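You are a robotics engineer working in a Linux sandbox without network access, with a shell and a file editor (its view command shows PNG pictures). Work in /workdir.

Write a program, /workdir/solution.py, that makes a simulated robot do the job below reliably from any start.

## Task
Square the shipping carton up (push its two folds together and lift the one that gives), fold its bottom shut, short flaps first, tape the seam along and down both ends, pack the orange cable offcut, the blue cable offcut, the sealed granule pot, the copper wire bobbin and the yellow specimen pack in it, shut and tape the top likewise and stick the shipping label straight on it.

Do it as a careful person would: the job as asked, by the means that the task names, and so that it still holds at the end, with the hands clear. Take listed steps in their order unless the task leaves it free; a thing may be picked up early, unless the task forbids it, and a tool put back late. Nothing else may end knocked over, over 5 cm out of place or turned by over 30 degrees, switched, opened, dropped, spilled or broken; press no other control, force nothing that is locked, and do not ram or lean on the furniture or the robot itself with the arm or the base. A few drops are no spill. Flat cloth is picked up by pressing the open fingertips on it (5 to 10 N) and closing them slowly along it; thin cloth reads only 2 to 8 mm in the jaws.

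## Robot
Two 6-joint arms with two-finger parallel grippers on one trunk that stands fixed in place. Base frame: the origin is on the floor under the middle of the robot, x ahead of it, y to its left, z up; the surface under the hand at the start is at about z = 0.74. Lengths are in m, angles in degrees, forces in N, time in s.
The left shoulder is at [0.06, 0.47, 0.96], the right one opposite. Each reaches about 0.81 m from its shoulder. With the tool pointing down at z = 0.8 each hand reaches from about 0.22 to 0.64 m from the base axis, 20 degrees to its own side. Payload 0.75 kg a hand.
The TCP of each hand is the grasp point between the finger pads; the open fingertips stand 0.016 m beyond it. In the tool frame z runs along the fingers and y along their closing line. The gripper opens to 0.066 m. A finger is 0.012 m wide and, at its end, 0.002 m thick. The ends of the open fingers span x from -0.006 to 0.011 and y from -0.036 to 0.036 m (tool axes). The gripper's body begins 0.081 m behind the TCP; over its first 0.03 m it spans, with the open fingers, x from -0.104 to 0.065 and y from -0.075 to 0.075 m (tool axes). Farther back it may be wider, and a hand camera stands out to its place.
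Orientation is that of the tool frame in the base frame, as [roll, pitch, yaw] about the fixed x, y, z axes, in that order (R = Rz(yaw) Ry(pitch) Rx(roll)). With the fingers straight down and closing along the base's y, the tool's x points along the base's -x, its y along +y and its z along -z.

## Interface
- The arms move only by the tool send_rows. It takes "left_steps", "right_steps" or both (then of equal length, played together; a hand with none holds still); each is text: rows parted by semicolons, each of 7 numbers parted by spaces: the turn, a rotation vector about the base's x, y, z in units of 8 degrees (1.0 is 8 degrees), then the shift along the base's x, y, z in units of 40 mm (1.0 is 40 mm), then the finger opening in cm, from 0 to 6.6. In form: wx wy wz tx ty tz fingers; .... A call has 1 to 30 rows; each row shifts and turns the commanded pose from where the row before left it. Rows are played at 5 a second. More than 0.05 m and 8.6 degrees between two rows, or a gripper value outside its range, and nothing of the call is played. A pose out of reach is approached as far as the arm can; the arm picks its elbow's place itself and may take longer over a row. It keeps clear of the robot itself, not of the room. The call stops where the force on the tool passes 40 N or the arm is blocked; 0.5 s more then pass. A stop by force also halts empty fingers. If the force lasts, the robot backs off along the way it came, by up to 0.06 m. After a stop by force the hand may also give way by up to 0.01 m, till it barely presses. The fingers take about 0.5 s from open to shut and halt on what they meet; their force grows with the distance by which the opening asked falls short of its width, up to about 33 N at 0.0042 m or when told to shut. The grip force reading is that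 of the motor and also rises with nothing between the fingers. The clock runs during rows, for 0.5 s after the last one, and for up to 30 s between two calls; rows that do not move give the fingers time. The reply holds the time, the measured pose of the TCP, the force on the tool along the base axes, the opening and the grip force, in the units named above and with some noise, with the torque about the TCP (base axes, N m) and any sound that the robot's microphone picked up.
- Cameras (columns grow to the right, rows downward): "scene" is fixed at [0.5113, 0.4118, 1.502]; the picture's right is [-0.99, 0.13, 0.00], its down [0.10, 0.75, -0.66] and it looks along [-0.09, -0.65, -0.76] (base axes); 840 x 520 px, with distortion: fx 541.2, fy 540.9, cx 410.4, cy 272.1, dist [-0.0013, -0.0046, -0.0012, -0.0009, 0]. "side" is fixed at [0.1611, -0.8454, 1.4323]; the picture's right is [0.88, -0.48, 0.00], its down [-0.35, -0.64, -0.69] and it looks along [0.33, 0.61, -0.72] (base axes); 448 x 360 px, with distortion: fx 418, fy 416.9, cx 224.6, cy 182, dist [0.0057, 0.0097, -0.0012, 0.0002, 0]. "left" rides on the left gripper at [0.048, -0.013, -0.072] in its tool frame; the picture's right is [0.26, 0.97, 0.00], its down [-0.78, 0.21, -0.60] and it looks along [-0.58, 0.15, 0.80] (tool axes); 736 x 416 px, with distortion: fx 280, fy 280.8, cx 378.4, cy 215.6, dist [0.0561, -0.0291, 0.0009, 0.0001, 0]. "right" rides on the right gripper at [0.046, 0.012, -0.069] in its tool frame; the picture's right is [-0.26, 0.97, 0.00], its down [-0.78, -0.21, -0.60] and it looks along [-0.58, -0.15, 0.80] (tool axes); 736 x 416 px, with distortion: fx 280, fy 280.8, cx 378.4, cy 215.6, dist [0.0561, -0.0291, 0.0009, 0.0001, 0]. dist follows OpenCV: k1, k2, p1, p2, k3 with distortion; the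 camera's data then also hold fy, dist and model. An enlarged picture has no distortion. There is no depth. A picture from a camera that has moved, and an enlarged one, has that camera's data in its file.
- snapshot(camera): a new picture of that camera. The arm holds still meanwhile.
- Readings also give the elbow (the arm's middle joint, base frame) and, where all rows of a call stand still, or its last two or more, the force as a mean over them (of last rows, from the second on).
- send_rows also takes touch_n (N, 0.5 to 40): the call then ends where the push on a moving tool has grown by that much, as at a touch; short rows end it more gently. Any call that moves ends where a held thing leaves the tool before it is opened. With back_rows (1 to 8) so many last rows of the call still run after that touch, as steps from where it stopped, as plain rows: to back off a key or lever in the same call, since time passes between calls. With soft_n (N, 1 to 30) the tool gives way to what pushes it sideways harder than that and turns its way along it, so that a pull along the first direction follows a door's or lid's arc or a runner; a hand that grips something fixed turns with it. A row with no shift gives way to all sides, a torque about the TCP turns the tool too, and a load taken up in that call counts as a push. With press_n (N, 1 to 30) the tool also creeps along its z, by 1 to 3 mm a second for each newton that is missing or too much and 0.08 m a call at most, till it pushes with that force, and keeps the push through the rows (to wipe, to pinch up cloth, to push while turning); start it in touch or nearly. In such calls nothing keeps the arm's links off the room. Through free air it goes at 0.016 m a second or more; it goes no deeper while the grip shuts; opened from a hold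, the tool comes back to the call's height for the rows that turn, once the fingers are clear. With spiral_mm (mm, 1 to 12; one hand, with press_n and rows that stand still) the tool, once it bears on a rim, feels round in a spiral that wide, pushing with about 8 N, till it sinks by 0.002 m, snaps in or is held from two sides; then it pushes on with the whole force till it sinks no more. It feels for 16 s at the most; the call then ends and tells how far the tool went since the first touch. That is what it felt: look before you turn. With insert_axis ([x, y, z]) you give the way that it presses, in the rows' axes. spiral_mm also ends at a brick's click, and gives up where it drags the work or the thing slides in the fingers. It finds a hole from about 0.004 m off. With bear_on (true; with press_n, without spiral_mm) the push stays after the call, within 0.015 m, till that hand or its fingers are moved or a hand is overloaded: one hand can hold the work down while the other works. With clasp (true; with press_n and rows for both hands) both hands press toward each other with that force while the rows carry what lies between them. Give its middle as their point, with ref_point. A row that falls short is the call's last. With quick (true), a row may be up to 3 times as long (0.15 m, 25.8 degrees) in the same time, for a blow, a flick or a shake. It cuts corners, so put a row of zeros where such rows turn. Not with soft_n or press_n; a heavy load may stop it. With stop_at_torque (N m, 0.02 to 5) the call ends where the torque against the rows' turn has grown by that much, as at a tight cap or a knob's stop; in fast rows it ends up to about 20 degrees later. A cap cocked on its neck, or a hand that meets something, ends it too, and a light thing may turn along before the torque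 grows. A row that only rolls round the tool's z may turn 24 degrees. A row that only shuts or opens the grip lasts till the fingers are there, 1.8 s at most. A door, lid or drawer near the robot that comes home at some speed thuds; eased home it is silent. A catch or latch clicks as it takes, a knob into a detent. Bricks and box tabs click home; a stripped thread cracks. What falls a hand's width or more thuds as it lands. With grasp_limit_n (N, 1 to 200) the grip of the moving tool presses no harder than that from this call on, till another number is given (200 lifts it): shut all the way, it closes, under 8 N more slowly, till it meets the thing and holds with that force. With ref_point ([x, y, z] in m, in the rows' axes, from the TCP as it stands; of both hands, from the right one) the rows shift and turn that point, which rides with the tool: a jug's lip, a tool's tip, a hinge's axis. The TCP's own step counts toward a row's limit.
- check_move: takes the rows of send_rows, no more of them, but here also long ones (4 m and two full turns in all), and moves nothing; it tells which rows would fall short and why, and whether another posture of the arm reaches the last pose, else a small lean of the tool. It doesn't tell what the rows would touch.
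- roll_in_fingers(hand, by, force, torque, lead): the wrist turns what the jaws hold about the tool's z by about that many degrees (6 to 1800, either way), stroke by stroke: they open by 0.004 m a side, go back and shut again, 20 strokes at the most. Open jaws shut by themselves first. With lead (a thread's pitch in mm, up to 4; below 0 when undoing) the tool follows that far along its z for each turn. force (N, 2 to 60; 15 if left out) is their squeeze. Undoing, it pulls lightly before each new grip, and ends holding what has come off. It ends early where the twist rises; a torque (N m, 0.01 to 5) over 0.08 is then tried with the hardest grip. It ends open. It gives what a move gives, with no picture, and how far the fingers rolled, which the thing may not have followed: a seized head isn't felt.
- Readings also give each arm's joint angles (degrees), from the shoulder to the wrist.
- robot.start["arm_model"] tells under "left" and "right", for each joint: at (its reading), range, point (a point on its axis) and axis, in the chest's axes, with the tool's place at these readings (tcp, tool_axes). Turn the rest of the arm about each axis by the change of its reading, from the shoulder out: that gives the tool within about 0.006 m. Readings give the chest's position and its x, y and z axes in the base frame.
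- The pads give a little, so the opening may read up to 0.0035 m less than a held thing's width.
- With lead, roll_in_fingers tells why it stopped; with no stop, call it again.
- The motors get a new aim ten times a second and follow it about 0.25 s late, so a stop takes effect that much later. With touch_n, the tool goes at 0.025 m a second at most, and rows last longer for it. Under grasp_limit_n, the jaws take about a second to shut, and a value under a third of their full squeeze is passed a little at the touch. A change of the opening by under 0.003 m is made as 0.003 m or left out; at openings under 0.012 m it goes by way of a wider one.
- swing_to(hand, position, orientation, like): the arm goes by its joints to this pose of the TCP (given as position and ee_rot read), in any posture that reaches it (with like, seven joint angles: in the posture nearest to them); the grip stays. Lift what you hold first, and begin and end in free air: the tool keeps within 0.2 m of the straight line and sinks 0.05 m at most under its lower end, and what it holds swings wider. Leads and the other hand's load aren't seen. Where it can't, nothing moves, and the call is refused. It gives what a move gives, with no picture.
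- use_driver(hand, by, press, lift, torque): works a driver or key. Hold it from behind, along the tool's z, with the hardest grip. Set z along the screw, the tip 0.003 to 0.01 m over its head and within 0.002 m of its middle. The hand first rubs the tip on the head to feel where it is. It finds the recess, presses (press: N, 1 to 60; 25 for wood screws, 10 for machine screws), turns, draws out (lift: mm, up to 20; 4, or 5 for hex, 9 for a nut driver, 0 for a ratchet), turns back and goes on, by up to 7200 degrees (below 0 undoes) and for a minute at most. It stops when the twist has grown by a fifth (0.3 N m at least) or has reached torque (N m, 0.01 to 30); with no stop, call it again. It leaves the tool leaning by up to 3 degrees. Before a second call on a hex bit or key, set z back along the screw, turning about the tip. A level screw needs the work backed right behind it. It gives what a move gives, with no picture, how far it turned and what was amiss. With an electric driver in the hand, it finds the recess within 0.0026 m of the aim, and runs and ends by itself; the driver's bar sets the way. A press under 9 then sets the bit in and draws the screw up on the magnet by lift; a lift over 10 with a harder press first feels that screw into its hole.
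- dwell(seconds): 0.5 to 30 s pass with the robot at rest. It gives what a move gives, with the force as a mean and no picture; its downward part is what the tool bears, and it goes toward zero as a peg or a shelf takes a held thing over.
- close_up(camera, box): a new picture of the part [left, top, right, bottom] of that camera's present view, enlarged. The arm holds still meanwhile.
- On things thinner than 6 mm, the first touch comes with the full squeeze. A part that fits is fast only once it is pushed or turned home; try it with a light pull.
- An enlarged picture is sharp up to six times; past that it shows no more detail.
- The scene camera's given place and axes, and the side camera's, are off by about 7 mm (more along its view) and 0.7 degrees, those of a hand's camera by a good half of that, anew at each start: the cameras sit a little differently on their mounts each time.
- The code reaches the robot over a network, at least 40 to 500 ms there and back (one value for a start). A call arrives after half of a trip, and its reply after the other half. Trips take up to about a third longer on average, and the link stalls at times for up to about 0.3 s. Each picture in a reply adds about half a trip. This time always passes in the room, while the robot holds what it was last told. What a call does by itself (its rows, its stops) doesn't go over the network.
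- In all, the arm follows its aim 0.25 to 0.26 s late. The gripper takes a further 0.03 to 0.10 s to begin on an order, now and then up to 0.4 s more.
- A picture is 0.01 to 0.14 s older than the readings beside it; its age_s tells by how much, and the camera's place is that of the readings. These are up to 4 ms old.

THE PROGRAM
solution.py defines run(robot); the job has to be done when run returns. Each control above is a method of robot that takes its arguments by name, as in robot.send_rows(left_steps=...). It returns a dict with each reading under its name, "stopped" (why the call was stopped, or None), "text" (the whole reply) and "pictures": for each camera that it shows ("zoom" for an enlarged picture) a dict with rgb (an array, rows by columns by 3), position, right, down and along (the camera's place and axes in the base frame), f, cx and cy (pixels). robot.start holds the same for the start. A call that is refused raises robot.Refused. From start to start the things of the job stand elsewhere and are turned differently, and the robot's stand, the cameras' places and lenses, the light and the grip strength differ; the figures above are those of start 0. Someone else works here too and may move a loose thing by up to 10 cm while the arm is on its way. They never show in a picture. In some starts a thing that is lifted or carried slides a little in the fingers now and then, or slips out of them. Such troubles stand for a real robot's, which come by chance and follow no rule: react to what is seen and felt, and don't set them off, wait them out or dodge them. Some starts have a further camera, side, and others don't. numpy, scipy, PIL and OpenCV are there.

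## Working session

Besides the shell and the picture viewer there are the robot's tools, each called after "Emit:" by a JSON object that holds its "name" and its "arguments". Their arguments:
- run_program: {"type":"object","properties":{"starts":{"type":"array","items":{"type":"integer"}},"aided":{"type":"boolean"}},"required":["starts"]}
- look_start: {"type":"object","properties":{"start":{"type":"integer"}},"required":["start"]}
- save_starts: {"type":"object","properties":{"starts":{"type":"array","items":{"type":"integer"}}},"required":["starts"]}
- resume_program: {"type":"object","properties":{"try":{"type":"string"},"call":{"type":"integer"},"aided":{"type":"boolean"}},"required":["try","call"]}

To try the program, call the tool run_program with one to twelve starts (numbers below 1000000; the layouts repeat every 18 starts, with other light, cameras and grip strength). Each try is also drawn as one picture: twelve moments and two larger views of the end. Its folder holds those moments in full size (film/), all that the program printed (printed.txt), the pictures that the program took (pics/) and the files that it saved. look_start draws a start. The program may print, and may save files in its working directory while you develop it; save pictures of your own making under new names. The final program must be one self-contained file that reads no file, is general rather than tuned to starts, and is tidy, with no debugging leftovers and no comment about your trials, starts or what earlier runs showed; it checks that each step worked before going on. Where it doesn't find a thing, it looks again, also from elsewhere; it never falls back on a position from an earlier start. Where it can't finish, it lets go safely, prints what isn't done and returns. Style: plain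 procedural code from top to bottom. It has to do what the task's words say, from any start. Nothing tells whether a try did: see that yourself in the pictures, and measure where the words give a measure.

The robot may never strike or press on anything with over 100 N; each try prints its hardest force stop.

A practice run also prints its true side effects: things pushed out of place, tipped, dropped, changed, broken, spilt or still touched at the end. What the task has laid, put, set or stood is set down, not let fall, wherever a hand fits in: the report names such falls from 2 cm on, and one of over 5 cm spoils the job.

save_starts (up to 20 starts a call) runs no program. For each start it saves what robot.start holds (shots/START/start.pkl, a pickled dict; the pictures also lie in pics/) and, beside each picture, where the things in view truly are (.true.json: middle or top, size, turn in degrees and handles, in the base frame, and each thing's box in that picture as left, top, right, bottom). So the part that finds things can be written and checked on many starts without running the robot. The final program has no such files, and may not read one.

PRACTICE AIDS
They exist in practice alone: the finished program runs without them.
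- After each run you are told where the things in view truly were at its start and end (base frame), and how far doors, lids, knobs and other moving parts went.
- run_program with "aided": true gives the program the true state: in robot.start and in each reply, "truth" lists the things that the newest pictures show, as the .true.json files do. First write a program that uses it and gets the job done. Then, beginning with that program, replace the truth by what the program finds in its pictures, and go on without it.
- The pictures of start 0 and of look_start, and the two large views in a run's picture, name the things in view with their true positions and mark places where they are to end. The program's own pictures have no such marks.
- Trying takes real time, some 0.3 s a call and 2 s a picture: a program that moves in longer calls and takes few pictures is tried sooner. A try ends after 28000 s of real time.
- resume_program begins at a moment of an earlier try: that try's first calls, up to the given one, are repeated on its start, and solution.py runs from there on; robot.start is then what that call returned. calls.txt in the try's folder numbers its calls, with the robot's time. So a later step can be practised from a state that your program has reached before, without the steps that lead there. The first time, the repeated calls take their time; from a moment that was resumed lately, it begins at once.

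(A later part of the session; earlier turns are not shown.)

View /tmp/a.png

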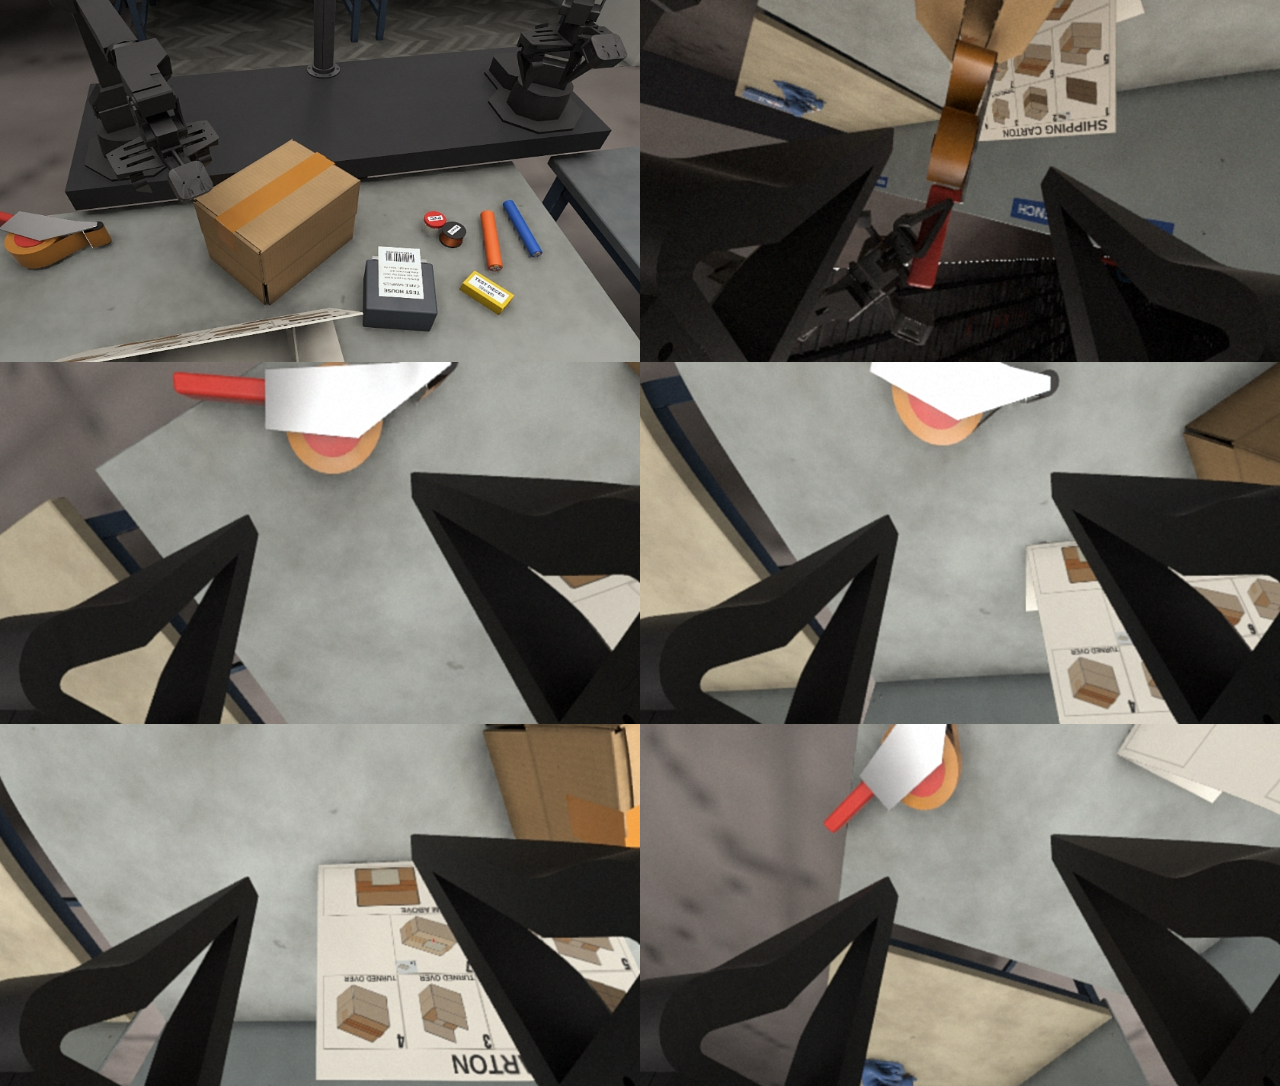

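```bash
cd /workdir && wc -l src/*.py && cat src/h_square.py
```

```text
  283 src/a_motion.py
  183 src/b_vision.py
  234 src/c_things.py
  111 src/d_room.py
  120 src/dev.py
   75 src/e_survey.py
  197 src/f_items.py
  123 src/g_carton.py
  236 src/h_square.py
   67 src/i_flaps.py
  182 src/j_tape.py
   63 src/k_pack.py
  101 src/l_label.py
   68 src/z_run.py
 2043 total


# ---------------------------------------------------------------- squaring the carton up

FOLD, SHORT_WALL = 0.2055, 0.17  # from the flat carton's middle to its folds; from a fold to the next crease
LAST_PUSH = 0.05  # how far the left hand pushes its fold on, to bring the walls past the upright
NARROW, WIDE = (0.013, 0.023), (0.032, 0.013)  # the right hand's opening and distance before a fold that lies shut, and before one that gapes
GYRATION = 0.125  # of the flat carton, on the table
LYING_CLASP, FLIP_HEIGHT = TABLE + 0.13, TABLE + 0.23


def knife(p, az, tilt, gap, finger=1):
    """The waypoint with one finger above the other and the lower one's tip at p, or with finger -1 the upper one's."""
    R = max((tool(az, tilt, roll) for roll in (90, -90)), key=lambda R: -R[0, 0])
    return tip_at(p + R[:, 1] * np.sign(R[2, 1]) * finger * (gap / 2 + 0.001), R, gap)


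def at_folds(flat, z, entry=NARROW):
    """Waypoints that put the shut left hand before the left fold, and the right hand's fingertips before the raised right one."""
    middle, e = at_height(flat, z), heading(flat[2])
    return {"left": knife(middle - e * (FOLD + 0.014), flat[2], 33, 0), "right": knife(middle + e * (FOLD + entry[1]), flat[2] + 180, 35, entry[0])}


def room_at_folds(flat):
    return margin(at_folds(flat, TABLE).items(), S["clouds"][GUN])


def pushing(flat, z=TABLE + 0.007):
    """The left hand's waypoint when it has pushed its fold on."""
    return knife(at_height(flat, z) + heading(flat[2]) * (LAST_PUSH + 0.002 - FOLD), flat[2], 45, 0)


def tube_of(flat):
    """The carton that a flat one opens into."""
    return np.r_[flat[:2] - heading(flat[2])[:2] * (SHORT_WALL / 2 - LAST_PUSH), flat[2], np.zeros(5)]


def squaring_place():
    """The place for the flat carton that leaves most room for opening it, when it leans over its left fold, and for turning it over."""
    cloud = obstacles("flat", *ITEMS)

    def worth(flat):
        point = at_height(tube_of(flat), LYING_CLASP)
        poses = [*at_folds(flat, TABLE).items(), ("left", pushing(flat)), *clasp_on(point, flat[2], 90, 90, 0.025).items(),
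                 *clasp_on(at_height(point, FLIP_HEIGHT), flat[2], 90, 180).items()]
        along, across, up = ((cloud - at_height(flat, TABLE)) @ rot(Z, flat[2])).T
        beside = np.max([np.abs(across) - 0.137, along - FOLD, 0.7 * (-FOLD - np.clip(up - LAST_PUSH, 0, 0.08) - along)], 0).min()
        least = min(beside, flat[0] - S["edge"] - 0.035, margin(poses, cloud), 0.025)
        return least - 0.03 * np.linalg.norm((flat - [0.35, -0.3, -90]) * [1, 1, 0.004])

    return max(map(A, product(np.arange(0.32, 0.42, 0.01), np.arange(-0.38, -0.14, 0.01), range(-99, -77, 3))), key=worth)


def drag_plan(flat, goal):
    """Where on the flat carton to press, in which orientation, and to which pose to draw it next.

    Drawn at a point beside the line of its middle it turns; a turn may so need a longer way than the goal asks for."""
    cloud = obstacles("flat", "platform")
    for share, turn, extra, ahead in product((1, 0.7, 0.4), (1, 0.5, 0), (0, 0.03, -0.03, 0.06, -0.06, 0.1), (0.03, 0, 0.07, -0.03)):
        step = (goal - flat) * [share, share, turn] + Y * extra
        way = np.linalg.norm(step[:2]) + 1e-6
        spot = A([ahead, -GYRATION ** 2 * np.radians(step[2]) / way, 0.0125]) @ rot(Z, azimuth(step) - flat[2] - step[2] / 2).T
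        if (np.abs(spot[:2]) < (0.15, 0.09)).all() and apart(frame(*flat + step)(filled(FLAT, 0.02)), cloud) > 0.01:
            R = press_on("right", "flat", OPEN, [frame(*at)(spot) for at in (flat, flat + step)])
            if R is not None:
                return spot, R, flat + step
    raise Failed("there is no room to draw the flat carton")


def drag_flat(goal):
    """Slide the flat carton to its place under the fingertips."""
    for tries in range(8):
        see_flat()
        flat = S["at"]["flat"]
        if np.linalg.norm((flat - goal) * [1, 1, 0.0025]) < 0.008 + 0.003 * tries and room_at_folds(flat) > 0.007 - 0.0015 * tries:
            return
        spot, R, target = drag_plan(flat, goal)
        way = [tip_at(frame(*at)(spot) - Z * 7 * give("right", frame(*at)(spot)), rot(Z, at[2] - (flat[2] + target[2]) / 2) @ R, OPEN) for at in (flat, target)]
        travel(right=(at_height(way[0][0], TABLE + 0.055), *way[0][1:]))
        move("right", *way, step=0.008, turn=2)
        move("right", shifted("right", at_height(-lag("right"), 0)), step=0.004)
        move("right", shifted("right", Z * 0.06), step=0.02)
        note("flat", target)
    raise Failed("the flat carton could not be drawn to where both hands reach it")


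def press_flat():
    """Lay the carton flat again under the fingertips, since it may stand half open after a try that failed."""
    way = frame(*S["at"]["flat"])([(0.1 + SHORT_WALL * (cos(w) - 1), 0, 0.007 + (SHORT_WALL - 0.003) * sin(w)) for w in range(80, -1, -8)])
    R = press_on("right", "flat", OPEN, way[::-5])
    if R is not None and not travel(left=REST["left"], right=tip_at(way[0] + Z * 0.03, R, OPEN)):
        move("right", *(tip_at(p, R) for p in way), step=0.01)
        move("right", shifted("right", Z * 0.08), step=0.02)


def open_flat(entry):
    """Push the folds together and lift the right one, over and past the upright, since the creases spring back."""
    flat = S["at"]["flat"]
    e = heading(flat[2])
    travel(**at_folds(flat, TABLE + 0.025, entry))
    settle(**at_folds(flat, TABLE + 0.025, entry))
    together([at_folds(flat, TABLE - 0.002, entry)], step=0.006)
    floor, eased = fingertips("left")[2], Z * (lag("right")[2] - 0.0012)
    jammed = go(left=[shifted("left", e * 0.002), shifted("left", e * 0.013 - Z * 0.001)],
                right=[shifted("right", eased), shifted("right", eased - e * 0.027)], step=0.004)
    (start, R), hinge = pose("right"), at_height(flat, TABLE + 0.007) + e * (FOLD - SHORT_WALL + LAST_PUSH + 0.026)
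    depth = 10 * give("right", hinge)

    def swing(w):
        return e * cos(w) + Z * sin(w)

    def lifting(w, gap=entry[0]):
        return start + SHORT_WALL * (swing(w) - swing(2)) - 0.006 * swing(w) + R[:, 1] * np.sign(R[2, 1]) * (gap - entry[0]) / 2, None, gap

    def on_top(first, last, depth):
        """The upper fingertip presses on the top wall, so that the carton cannot slide away; the lower one lies behind the fold."""
        return [knife(hinge + SHORT_WALL * swing(w) - 0.026 * e - depth * Z, flat[2] + 180, 13, WIDE[0], -1)
                for w in np.linspace(first, last, int(abs(last - first) / 2) + 1)]

    if (jammed or move("right", *map(lifting, range(4, 73, 2)))
            or go(left=[shifted("left", Z * (lag("left")[2] + 0.007))], right=[lifting(72, gap) for gap in np.linspace(entry[0], WIDE[0], 4)[1:]], hold=2)
            or go(left=[pushing(flat, floor + 0.007)], right=on_top(100, 100, depth), step=0.004, turn=1.5, hold=2)):
        go(left=[shifted("left", Z * 0.1 - e * 0.1)], right=[shifted("right", Z * 0.03 + e * 0.05)], step=0.012)
        return False
    depth += np.clip(depth - lag("right")[2], -0.005, 0.006)
    move("right", *on_top(100, 100, depth), hold=2)
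    move("left", shifted("left", -e * 0.06 + Z * 0.04), shifted("left", -e * 0.16 + Z * 0.13), step=0.025)
    move("right", *on_top(100, 134, depth))
    wait(25)
    move("right", *on_top(134, 94, depth - 0.007))
    move("right", shifted("right", Z * 0.04 + e * 0.03), step=0.006)
    note_carton(tube_of(flat), "lying")
    if sees_carton(loose=2):
        return True
    del S["clouds"]["carton"]
    note("flat", flat)
    return False


# ---------------------------------------------------------------- turning it over and moving it

def work_place():
    """Where the carton is folded and taped. It is turned away from a near leaflet, the more so when it stands low."""
    near = np.clip((0.6 - S["at"].get("leaflet", [1])[0]) / 0.1, 0, 1.1) * (1 if S["stance"] == "upright" else 0.62)
    return A([np.clip(S["edge"] + 0.115, 0.35, 0.385), -0.17, -47]) - near * A([0.032, 0.038, 13])


def standing_place(y, keys):
    """A place near y for the carton to stand squarely before the robot, with room for the hands at the clasps that keys gives for it."""
    cloud = obstacles("carton", *ITEMS)

    def worth(place):
        body = filled(carton_parts(np.r_[place, np.zeros(5)], "upright")[0], 0.03)
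        hands = margin([pair for key in keys(place) for pair in clasp_on(*key, 0.015).items()], cloud)
        return min(hands, apart(body, cloud), place[0] - S["edge"] - 0.06, 0.025) - 0.05 * np.linalg.norm(place[:2] - [work_place()[0], y])

    return max((A([x, y + dy, -90]) for x in np.arange(0.3, 0.4, 0.015) for dy in np.arange(-0.08, 0.11, 0.02)), key=worth)


def stand_bottom_up():
    """Clasp the lying carton and turn its bottom flaps up."""
    rise = LYING_CLASP - MIDDLE["lying"]

    def standing(place):
        return [(at_height(place, z) + X * rise, -90, 90, 180) for z in (FLIP_HEIGHT, MIDDLE["bottom up"] + OFF_MIDDLE - 0.002)]

    for _ in range(3):
        (centre, az, e, n), lying = carton_axes(), S["box"]
        place, point = standing_place(-0.17, standing), at_height(centre, LYING_CLASP) - e * rise * sin(lying[3]) - n * OFF_MIDDLE
        carry([(point, az, 90, 90), *((at_height(point, FLIP_HEIGHT), az, 90, spin) for spin in (90, 180)), *standing(place)], FIRM)
        note_carton(np.r_[place, lying[3], 0, 0, 0, 0], "bottom up")
        if sees_carton(loose=3):
            return
        note_carton(lying, "lying")
        see_carton(loose=2)
    raise Failed("the carton could not be stood on its top flaps")


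def flap_grips(box, splay, gap, lift=0):
    """Waypoints that put both hands' fingers astride the upper short flaps, with these bent outward by splay."""
    grips = {}
    for hand, side in (("left", -1), ("right", 1)):
        out = side * heading(box[2] + box[3])
        hinge = at_height(box, carton_top() - 0.006 + lift) + side * heading(box[2]) * (HALF_LENGTH - 0.002)
        R = max((tool(azimuth(-out), SPLAY, roll) for roll in (90, -90)), key=lambda R: -R[0, 0])
        grips[hand] = tip_at(hinge + 0.06 * (Z * cos(splay[hand]) + out * sin(splay[hand])), R, gap)
    return grips


def carry_to(place):
    """Lift the standing carton by its short flaps and set it down at another place, with its walls square."""
    for _ in range(4):
        box, goal, splayed = S["box"][:4], np.r_[place, 0], {h: SPLAY for h in HANDS}
        now = {"left": -S["box"][5], "right": -S["box"][4]}
        travel(**flap_grips(box, now, OPEN, 0.05))
        settle(**flap_grips(box, now, OPEN, 0.05))
        together([flap_grips(box, now, OPEN), flap_grips(box, splayed, 0.04), flap_grips(box, splayed, 0)], step=0.008, hold=4)
        way = [flap_grips(box + (goal - box) * k, splayed, 0, 0.02) for k in np.linspace(0, 1, 9)]
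        together([*way, flap_grips(goal, splayed, 0, -0.001)], step=0.008, turn=3, hold=1)
        together([flap_grips(goal, splayed, 0.06)] * 3 + [flap_grips(goal, splayed, 0.06, 0.06)], step=0.015)
        note_carton(np.r_[goal, -SPLAY / 2, -SPLAY / 2, S["box"][6:]])
        see_carton(loose=10)
        if np.linalg.norm((S["box"][:4] - goal) * [1, 1, 0.003, 0.004]) < 0.022:
            return
    raise Failed("the carton could not be put in place")


def slide_to(place, within=0.022):
    """Clasp the standing carton by its end walls and slide it to another place."""
    for _ in range(4):
        if np.linalg.norm((S["box"][:3] - place) * [1, 1, 0.003]) < within:
            return
        carry([(at_height(at, MIDDLE[S["stance"]]), at[2], STEEP_TILT, 0) for at in (S["box"], place)], LIGHT)
        note_carton(np.r_[place, S["box"][3:]])
        see_carton(loose=3)


def stand_upright():
    """Slide the carton round until it stands squarely before the robot, clasp it and turn its taped bottom down."""
    def turning(place):
        high, start, end = [at_height(place, z) for z in (FLIP_HEIGHT - 0.01, MIDDLE["bottom up"] - OFF_MIDDLE, MIDDLE["upright"] + OFF_MIDDLE - 0.002)]
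        return [(start, place[2], LOW_TILT, 180), (high, place[2], 90, 180), (high, place[2], 90, 0), (end, place[2], LOW_TILT, 0)]

    for _ in range(3):
        place = standing_place(-0.22, turning)
        clear_table(place[1] + 0.31)
        slide_to(place)
        before = S["box"]
        carry(turning(before), FIRM)
        note_carton(np.r_[before[:3], np.zeros(5)], "upright")
        if sees_carton(loose=5) and is_taped_below():
            return
        note_carton(before, "bottom up")
        if not (sees_carton(loose=3) and is_taped()):
            break
    raise Failed("the carton could not be stood on its taped bottom")
```

```bash
cd /workdir && cat src/a_motion.py src/z_run.py
```

```text
import re
from itertools import islice, product

import cv2
import numpy as np
from scipy.spatial import cKDTree
from scipy.spatial.transform import Rotation

A = np.array
X, Y, Z = np.eye(3)
DOWN = np.diag([-1.0, 1.0, -1.0])
TABLE = 0.74
HANDS = ("left", "right")
SHOULDER = {"left": A([0.06, 0.47, 0.96]), "right": A([0.06, -0.47, 0.96])}
UPPER_ARM, UPPER_ARM_OFFSET, FOREARM, WRIST = 0.3058, 11.22, 0.300, 0.1997
FOLDED, STRETCH = 0.16, 0.598
FRICTION_BAND = A([0.22, 0.82, 0.48, 0.26, 0.28, 0.26])
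TIP = 0.016
OPEN = 0.066

S = {}  # the robot, its last reply, the commanded poses and openings, and what is known of the scene


class Failed(Exception):
    """A step could not be done."""


# ---------------------------------------------------------------- geometry

def unit(v):
    return A(v, float) / np.linalg.norm(v)


def rot(axis, deg):
    return Rotation.from_rotvec(unit(axis) * np.radians(deg)).as_matrix()


def turned(degs):
    return Rotation.from_rotvec(np.radians(degs)).as_matrix()


def heading(deg):
    return rot(Z, deg)[:, 0]


def azimuth(v):
    return np.degrees(np.arctan2(v[1], v[0]))


def wrap(deg, period=360):
    return (deg + period / 2) % period - period / 2


def sin(deg):
    return np.sin(np.radians(deg))


def cos(deg):
    return np.cos(np.radians(deg))


def at_height(p, z):
    return A([p[0], p[1], z])


def turn_between(R1, R2):
    return np.degrees(Rotation.from_matrix(R2 @ R1.T).as_rotvec())


def tool(az, tilt=0, roll=0):
    """Fingers down, swung by tilt toward the azimuth az, then rolled about themselves."""
    return rot(Z, az) @ rot(Y, -tilt) @ DOWN @ rot(Z, roll)


def tip_at(p, R, gap=None):
    """The waypoint that puts the middle of the fingertips at p."""
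    return A(p, float) - TIP * R[:, 2], R, gap


def joints_for(hand, p, R):
    """The six joint angles for a TCP pose, and the distance from shoulder to wrist."""
    d = A(p) - WRIST * R[:, 2] - SHOULDER[hand]
    span = np.linalg.norm(d)
    s = min(span, UPPER_ARM + FOREARM - 1e-6)
    rise = np.degrees(np.arctan2(d[2], np.hypot(d[0], d[1])))
    up = rise + np.degrees(np.arccos(np.clip((UPPER_ARM ** 2 + s * s - FOREARM ** 2) / (2 * UPPER_ARM * s), -1, 1)))
    pitch = -np.degrees(np.arctan2(s * sin(rise) - UPPER_ARM * sin(up), s * cos(rise) - UPPER_ARM * cos(up)))
    q1, q2 = azimuth(d), 90 - up - UPPER_ARM_OFFSET
    wrist = (rot(Z, q1) @ rot(Y, pitch)).T @ R @ tool(0, 90).T
    return A([q1, q2, pitch - q2 + 90, *Rotation.from_matrix(wrist).as_euler("XYX", degrees=True)]), span


def pose_for(hand, q):
    """The TCP pose at six joint angles."""
    fore = rot(Z, q[0]) @ rot(Y, q[1] + q[2] - 90)
    R = fore @ Rotation.from_euler("XYX", q[3:], degrees=True).as_matrix() @ tool(0, 90)
    upper = rot(Z, q[0]) @ rot(Y, q[1] + UPPER_ARM_OFFSET) @ Z
    return SHOULDER[hand] + UPPER_ARM * upper + FOREARM * fore[:, 0] + WRIST * R[:, 2], R


def leeway(hand, p, R):
    """How far a pose lies within the arm's range; a degree of a joint counts as 2 mm."""
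    q, span = joints_for(hand, p, R)
    q = wrap(q - S["error"][hand][:6])
    return min(STRETCH - span, span - FOLDED, min(70 - q[1], 174 - abs(q[3]), q[4] - 4, 126 - q[4], 174 - abs(q[5])) / 500)


def reaches(hand, p, R):
    return leeway(hand, p, R) > 0.015


# ---------------------------------------------------------------- motion

def bent(hand, p, R, joints, shift):
    """A TCP pose after each joint has turned on a little and the arm's foot has shifted."""
    q = joints_for(hand, p, R)[0]
    (p0, R0), (p1, R1) = pose_for(hand, q), pose_for(hand, q + joints)
    return p + p1 - p0 + shift, R1 @ R0.T @ R


def reading(hand):
    reply = S["reply"]
    return A(reply[hand + "_position"]), Rotation.from_euler("xyz", reply[hand + "_ee_rot"], degrees=True).as_matrix()


def pose(hand):
    """The true TCP pose: the reading, put right by the arm's calibration."""
    return bent(hand, *reading(hand), S["error"][hand][:6], S["error"][hand][6:9])


def fingertips(hand):
    p, R = pose(hand)
    return p + TIP * R[:, 2]


def opening(hand):
    return S["reply"][hand + "_finger_gap"]


def lag(hand):
    """Where the tool is, from where it is aimed."""
    return pose(hand)[0] - S["aim"][hand][0]


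def shifted(hand, d, R=None, gap=None):
    """The waypoint that lies d from the pose aimed at."""
    return S["aim"][hand][0] + A(d, float), R, gap


def lead(hand, before, p, R, slack):
    """The command that brings the tool to (p, R): friction keeps each joint behind its command, so it is led by that much."""
    q = joints_for(hand, p, R)[0]
    band = FRICTION_BAND * [1, np.linalg.norm((p - WRIST * R[:, 2] - SHOULDER[hand])[:2]) / 0.35, 1, 1, 1, 1]
    slack = np.clip(slack + 8 * wrap(q - joints_for(hand, *before)[0]), -band, band)
    return bent(hand, p, R, slack - S["error"][hand][:6], -S["error"][hand][6:9]), slack


def restart(hand):
    """After a stop the robot takes the measured pose for its command."""
    S["aim"][hand], S["command"][hand], S["slack"][hand], S["bias"][hand] = pose(hand), reading(hand), np.zeros(6), (np.zeros(3), np.eye(3))


def rebase(hand):
    """In free air the tool is where it reads: go on from there. Half of a shift is put down to drift of the command."""
    S["aim"][hand] = pose(hand)
    (p, R), (q, Q) = lead(hand, pose(hand), *pose(hand), S["slack"][hand])[0], S["command"][hand]
    S["command"][hand], S["bias"][hand] = ((p + q) / 2, Q), ((q - p) / 2, R.T @ Q)


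def straighten(hand):
    """Turn the command on by as much as the tool's orientation stays behind its aim."""
    shift, turn = S["bias"][hand]
    S["bias"][hand] = shift, turn @ pose(hand)[1].T @ S["aim"][hand][1]


def unstretched(hand, p, R):
    """A command that leaves the elbow bent, since a straight one may go over to the wrong side."""
    d = p - WRIST * R[:, 2] - SHOULDER[hand]
    return p - unit(d) * max(0, np.linalg.norm(d) - STRETCH - 0.003), R


def in_steps(ways, step, turn, hold):
    """Cut waypoints (position, orientation, opening; None keeps one) into steps of one row each."""
    steps = {h: [(*S["aim"][h], S["gap"][h])] for h in ways}
    for i in range(max(map(len, ways.values()))):
        legs = {}
        for h, way in ways.items():
            now, point = steps[h][-1], [*way[min(i, len(way) - 1)], None, None]
            p, R, gap = [now[k] if point[k] is None else point[k] for k in range(3)]
            legs[h] = now, A(p) - now[0], turn_between(now[1], R), gap
        n = max(1, *(int(np.ceil(max(np.linalg.norm(d) / step, np.linalg.norm(w) / turn) - 1e-6)) for _, d, w, _ in legs.values()))
        for h, (now, d, w, gap) in legs.items():
            steps[h] += [(now[0] + d * k / n, turned(w * k / n) @ now[1], gap) for k in range(1, n + 1)]
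    return {h: way[1:] + way[-1:] * hold for h, way in steps.items()}


def rows_for(hand, steps):
    """The rows for these steps, and the aim, command, slack and opening after each."""
    aim, command, slack = S["aim"][hand], S["command"][hand], S["slack"][hand]
    rows, states = [], []
    for p, R, gap in steps:
        led, slack = lead(hand, aim, p, R, slack)
        wanted = unstretched(hand, led[0] + S["bias"][hand][0], led[1] @ S["bias"][hand][1])
        d, w = wanted[0] - command[0], turn_between(command[1], wanted[1])
        d, w = d / max(1, np.linalg.norm(d) / 0.049), w / max(1, np.linalg.norm(w) / 8.5)
        aim, command = (p, R), (command[0] + d, turned(w) @ command[1])
        rows.append(A([*(w / 8), *(d / 0.04), min(6.6, gap * 100)]))
        states.append((aim, command, slack, gap))
    return rows, states


def go(step=0.04, turn=8, hold=0, left=None, right=None, **options):
    """Play waypoints for one hand or both. Gives None, or why the move ended early."""
    steps = in_steps({h: way for h, way in zip(HANDS, (left, right)) if way}, step, turn, hold)
    for first in range(0, len(next(iter(steps.values()))), 30):
        plan = {h: rows_for(h, steps[h][first:first + 30]) for h in steps}
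        text = {h + "_steps": ";".join(" ".join("%.5f" % v for v in row) for row in plan[h][0]) for h in plan}
        reply = S["reply"] = S["robot"].send_rows(**text, **options)
        S["heard"] += " ".join(re.findall(r"heard: (.*)", reply["text"]))
        short = re.search(r"(left|right) hand out of reach[^\n]*", reply["text"])
        why = reply["stopped"] or (short and short.group(0))
        row = why and re.search(r"row (\d+)", why)
        for h, (rows, states) in plan.items():
            last = min(int(row.group(1)), len(rows)) - 1 if row else -1
            S["aim"][h], S["command"][h], S["slack"][h], S["gap"][h] = states[last]
            if why and "row's line" in why:
                way = rows[last][3:6] / max(1e-9, np.linalg.norm(rows[last][3:6]))
                for key, now in (("aim", pose(h)[0]), ("command", reading(h)[0]), ("bias", 0)):
                    p, R = S[key][h]
                    S[key][h] = p + way * ((now - p) @ way), R
            elif reply["stopped"] or (short and short.group(1) == h):
                restart(h)
        if why:
            return why
    return None


def move(hand, *way, **options):
    return go(**{hand: list(way)}, **options)


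def grip(hand, gap, hold=3, **options):
    return move(hand, (None, None, gap), hold=hold, **options)


def wait(seconds):
    S["reply"] = S["robot"].dwell(seconds=seconds)


def touch(hand, d, force=8):
    """Move by d until the fingers meet something; true if they did. The joints' friction is taken up first, lest it pass for a touch."""
    end = shifted(hand, d)
    return bool(move(hand, shifted(hand, unit(d) * 0.006), step=0.003) or move(hand, end, step=0.004, touch_n=force))


def settle(within=0.003, **goals):
    """In free air, bring one hand or both exactly to a waypoint."""
    for _ in range(3):
        for h in goals:
            rebase(h)
        off = {h: [goal] for h, goal in goals.items() if np.linalg.norm(goal[0] - pose(h)[0]) > within
               or (len(goal) > 1 and np.linalg.norm(turn_between(pose(h)[1], goal[1])) > 1.5)}
        if not off or go(step=0.01, turn=3, **off):
            return


def arc(hand, start, p, R, gap=None):
    """Waypoints through free air: the wrist joints turn evenly while the TCP goes in a straight line."""
    error, way = S["error"][hand][:6], []
    q0, q1 = [wrap(joints_for(hand, *end)[0] - error) + error for end in (start[:2], (p, R))]
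    for k in np.linspace(0, 1, int(max(np.abs(q1 - q0).max() / 8, np.linalg.norm(p - start[0]) / 0.04)) + 2)[1:]:
        by_joints, facing = pose_for(hand, q0 + (q1 - q0) * k)
        straight = start[0] + (A(p) - start[0]) * k
        way.append((straight if leeway(hand, straight, facing) > 0 else by_joints, facing, gap))
    return way


def begin(robot):
    S.update({key: {} for key in ("aim", "command", "slack", "bias", "gap", "error", "grey", "fingers", "eye", "at", "clouds", "load")})
    S.update(robot=robot, reply=robot.start, heard="", packed=[])
    for hand in HANDS:
        S["error"][hand], S["gap"][hand] = np.zeros(15), opening(hand)
        restart(hand)


# ---------------------------------------------------------------- the job

def square_up():
    for entry in (NARROW, NARROW, WIDE, NARROW, WIDE):
        goal = squaring_place()
        if room_at_folds(goal) < 0.009:
            take_gun()
            put_gun_down(A([S["gun home"][0], S["gun home"][1] - 0.15, 10]))
            goal = squaring_place()
        clear_table(max(0.03, goal[1] + FOLD + 0.14))
        drag_flat(goal)
        if open_flat(entry):
            return
        press_flat()
    raise Failed("the carton would not open")


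def turn_bottom_up():
    stand_bottom_up()
    carry_to(work_place())


def pack_all():
    for name in ITEMS:
        pack(name)


def shut_top():
    carry_to(work_place())
    shut_flaps()


def label_carton():
    stick_label()
    check_label()


def clear_hands():
    """Put down what a hand still holds, and take both hands away."""
    if has_gun() and GUN not in S["clouds"]:
        put_gun_down(S["gun home"])
    for hand, name in product(HANDS, on_table()):
        if hand in S["load"] and name not in S["clouds"]:
            spot = next(free_spots(name, S["at"][name][:2], (-0.45, S["side"] - 0.03))(), S["at"][name])
            set_down(hand, name, spot, S["aim"][hand][1])
    for hand in HANDS:
        travel(**{hand: REST[hand]})


def run(robot):
    begin(robot)
    steps = [("find the things", survey), ("square the carton up", square_up), ("turn it bottom up", turn_bottom_up),
             ("fold its bottom shut", shut_flaps), ("tape its bottom", tape_up), ("stand it upright", stand_upright),
             ("pack the five things", pack_all), ("fold its top shut", shut_top), ("tape its top", tape_up), ("label it", label_carton)]
    for done, (_, step) in enumerate(steps):
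        try:
            step()
        except (Failed, robot.Refused) as trouble:
            print("Stopped, since %s. Not done: %s." % (trouble, ", ".join(what for what, _ in steps[done:])))
            break
    else:
        print("The carton is packed, taped and labelled.")
    try:
        clear_hands()
    except robot.Refused as trouble:
        print("The hands could not be taken away: %s" % trouble)
```

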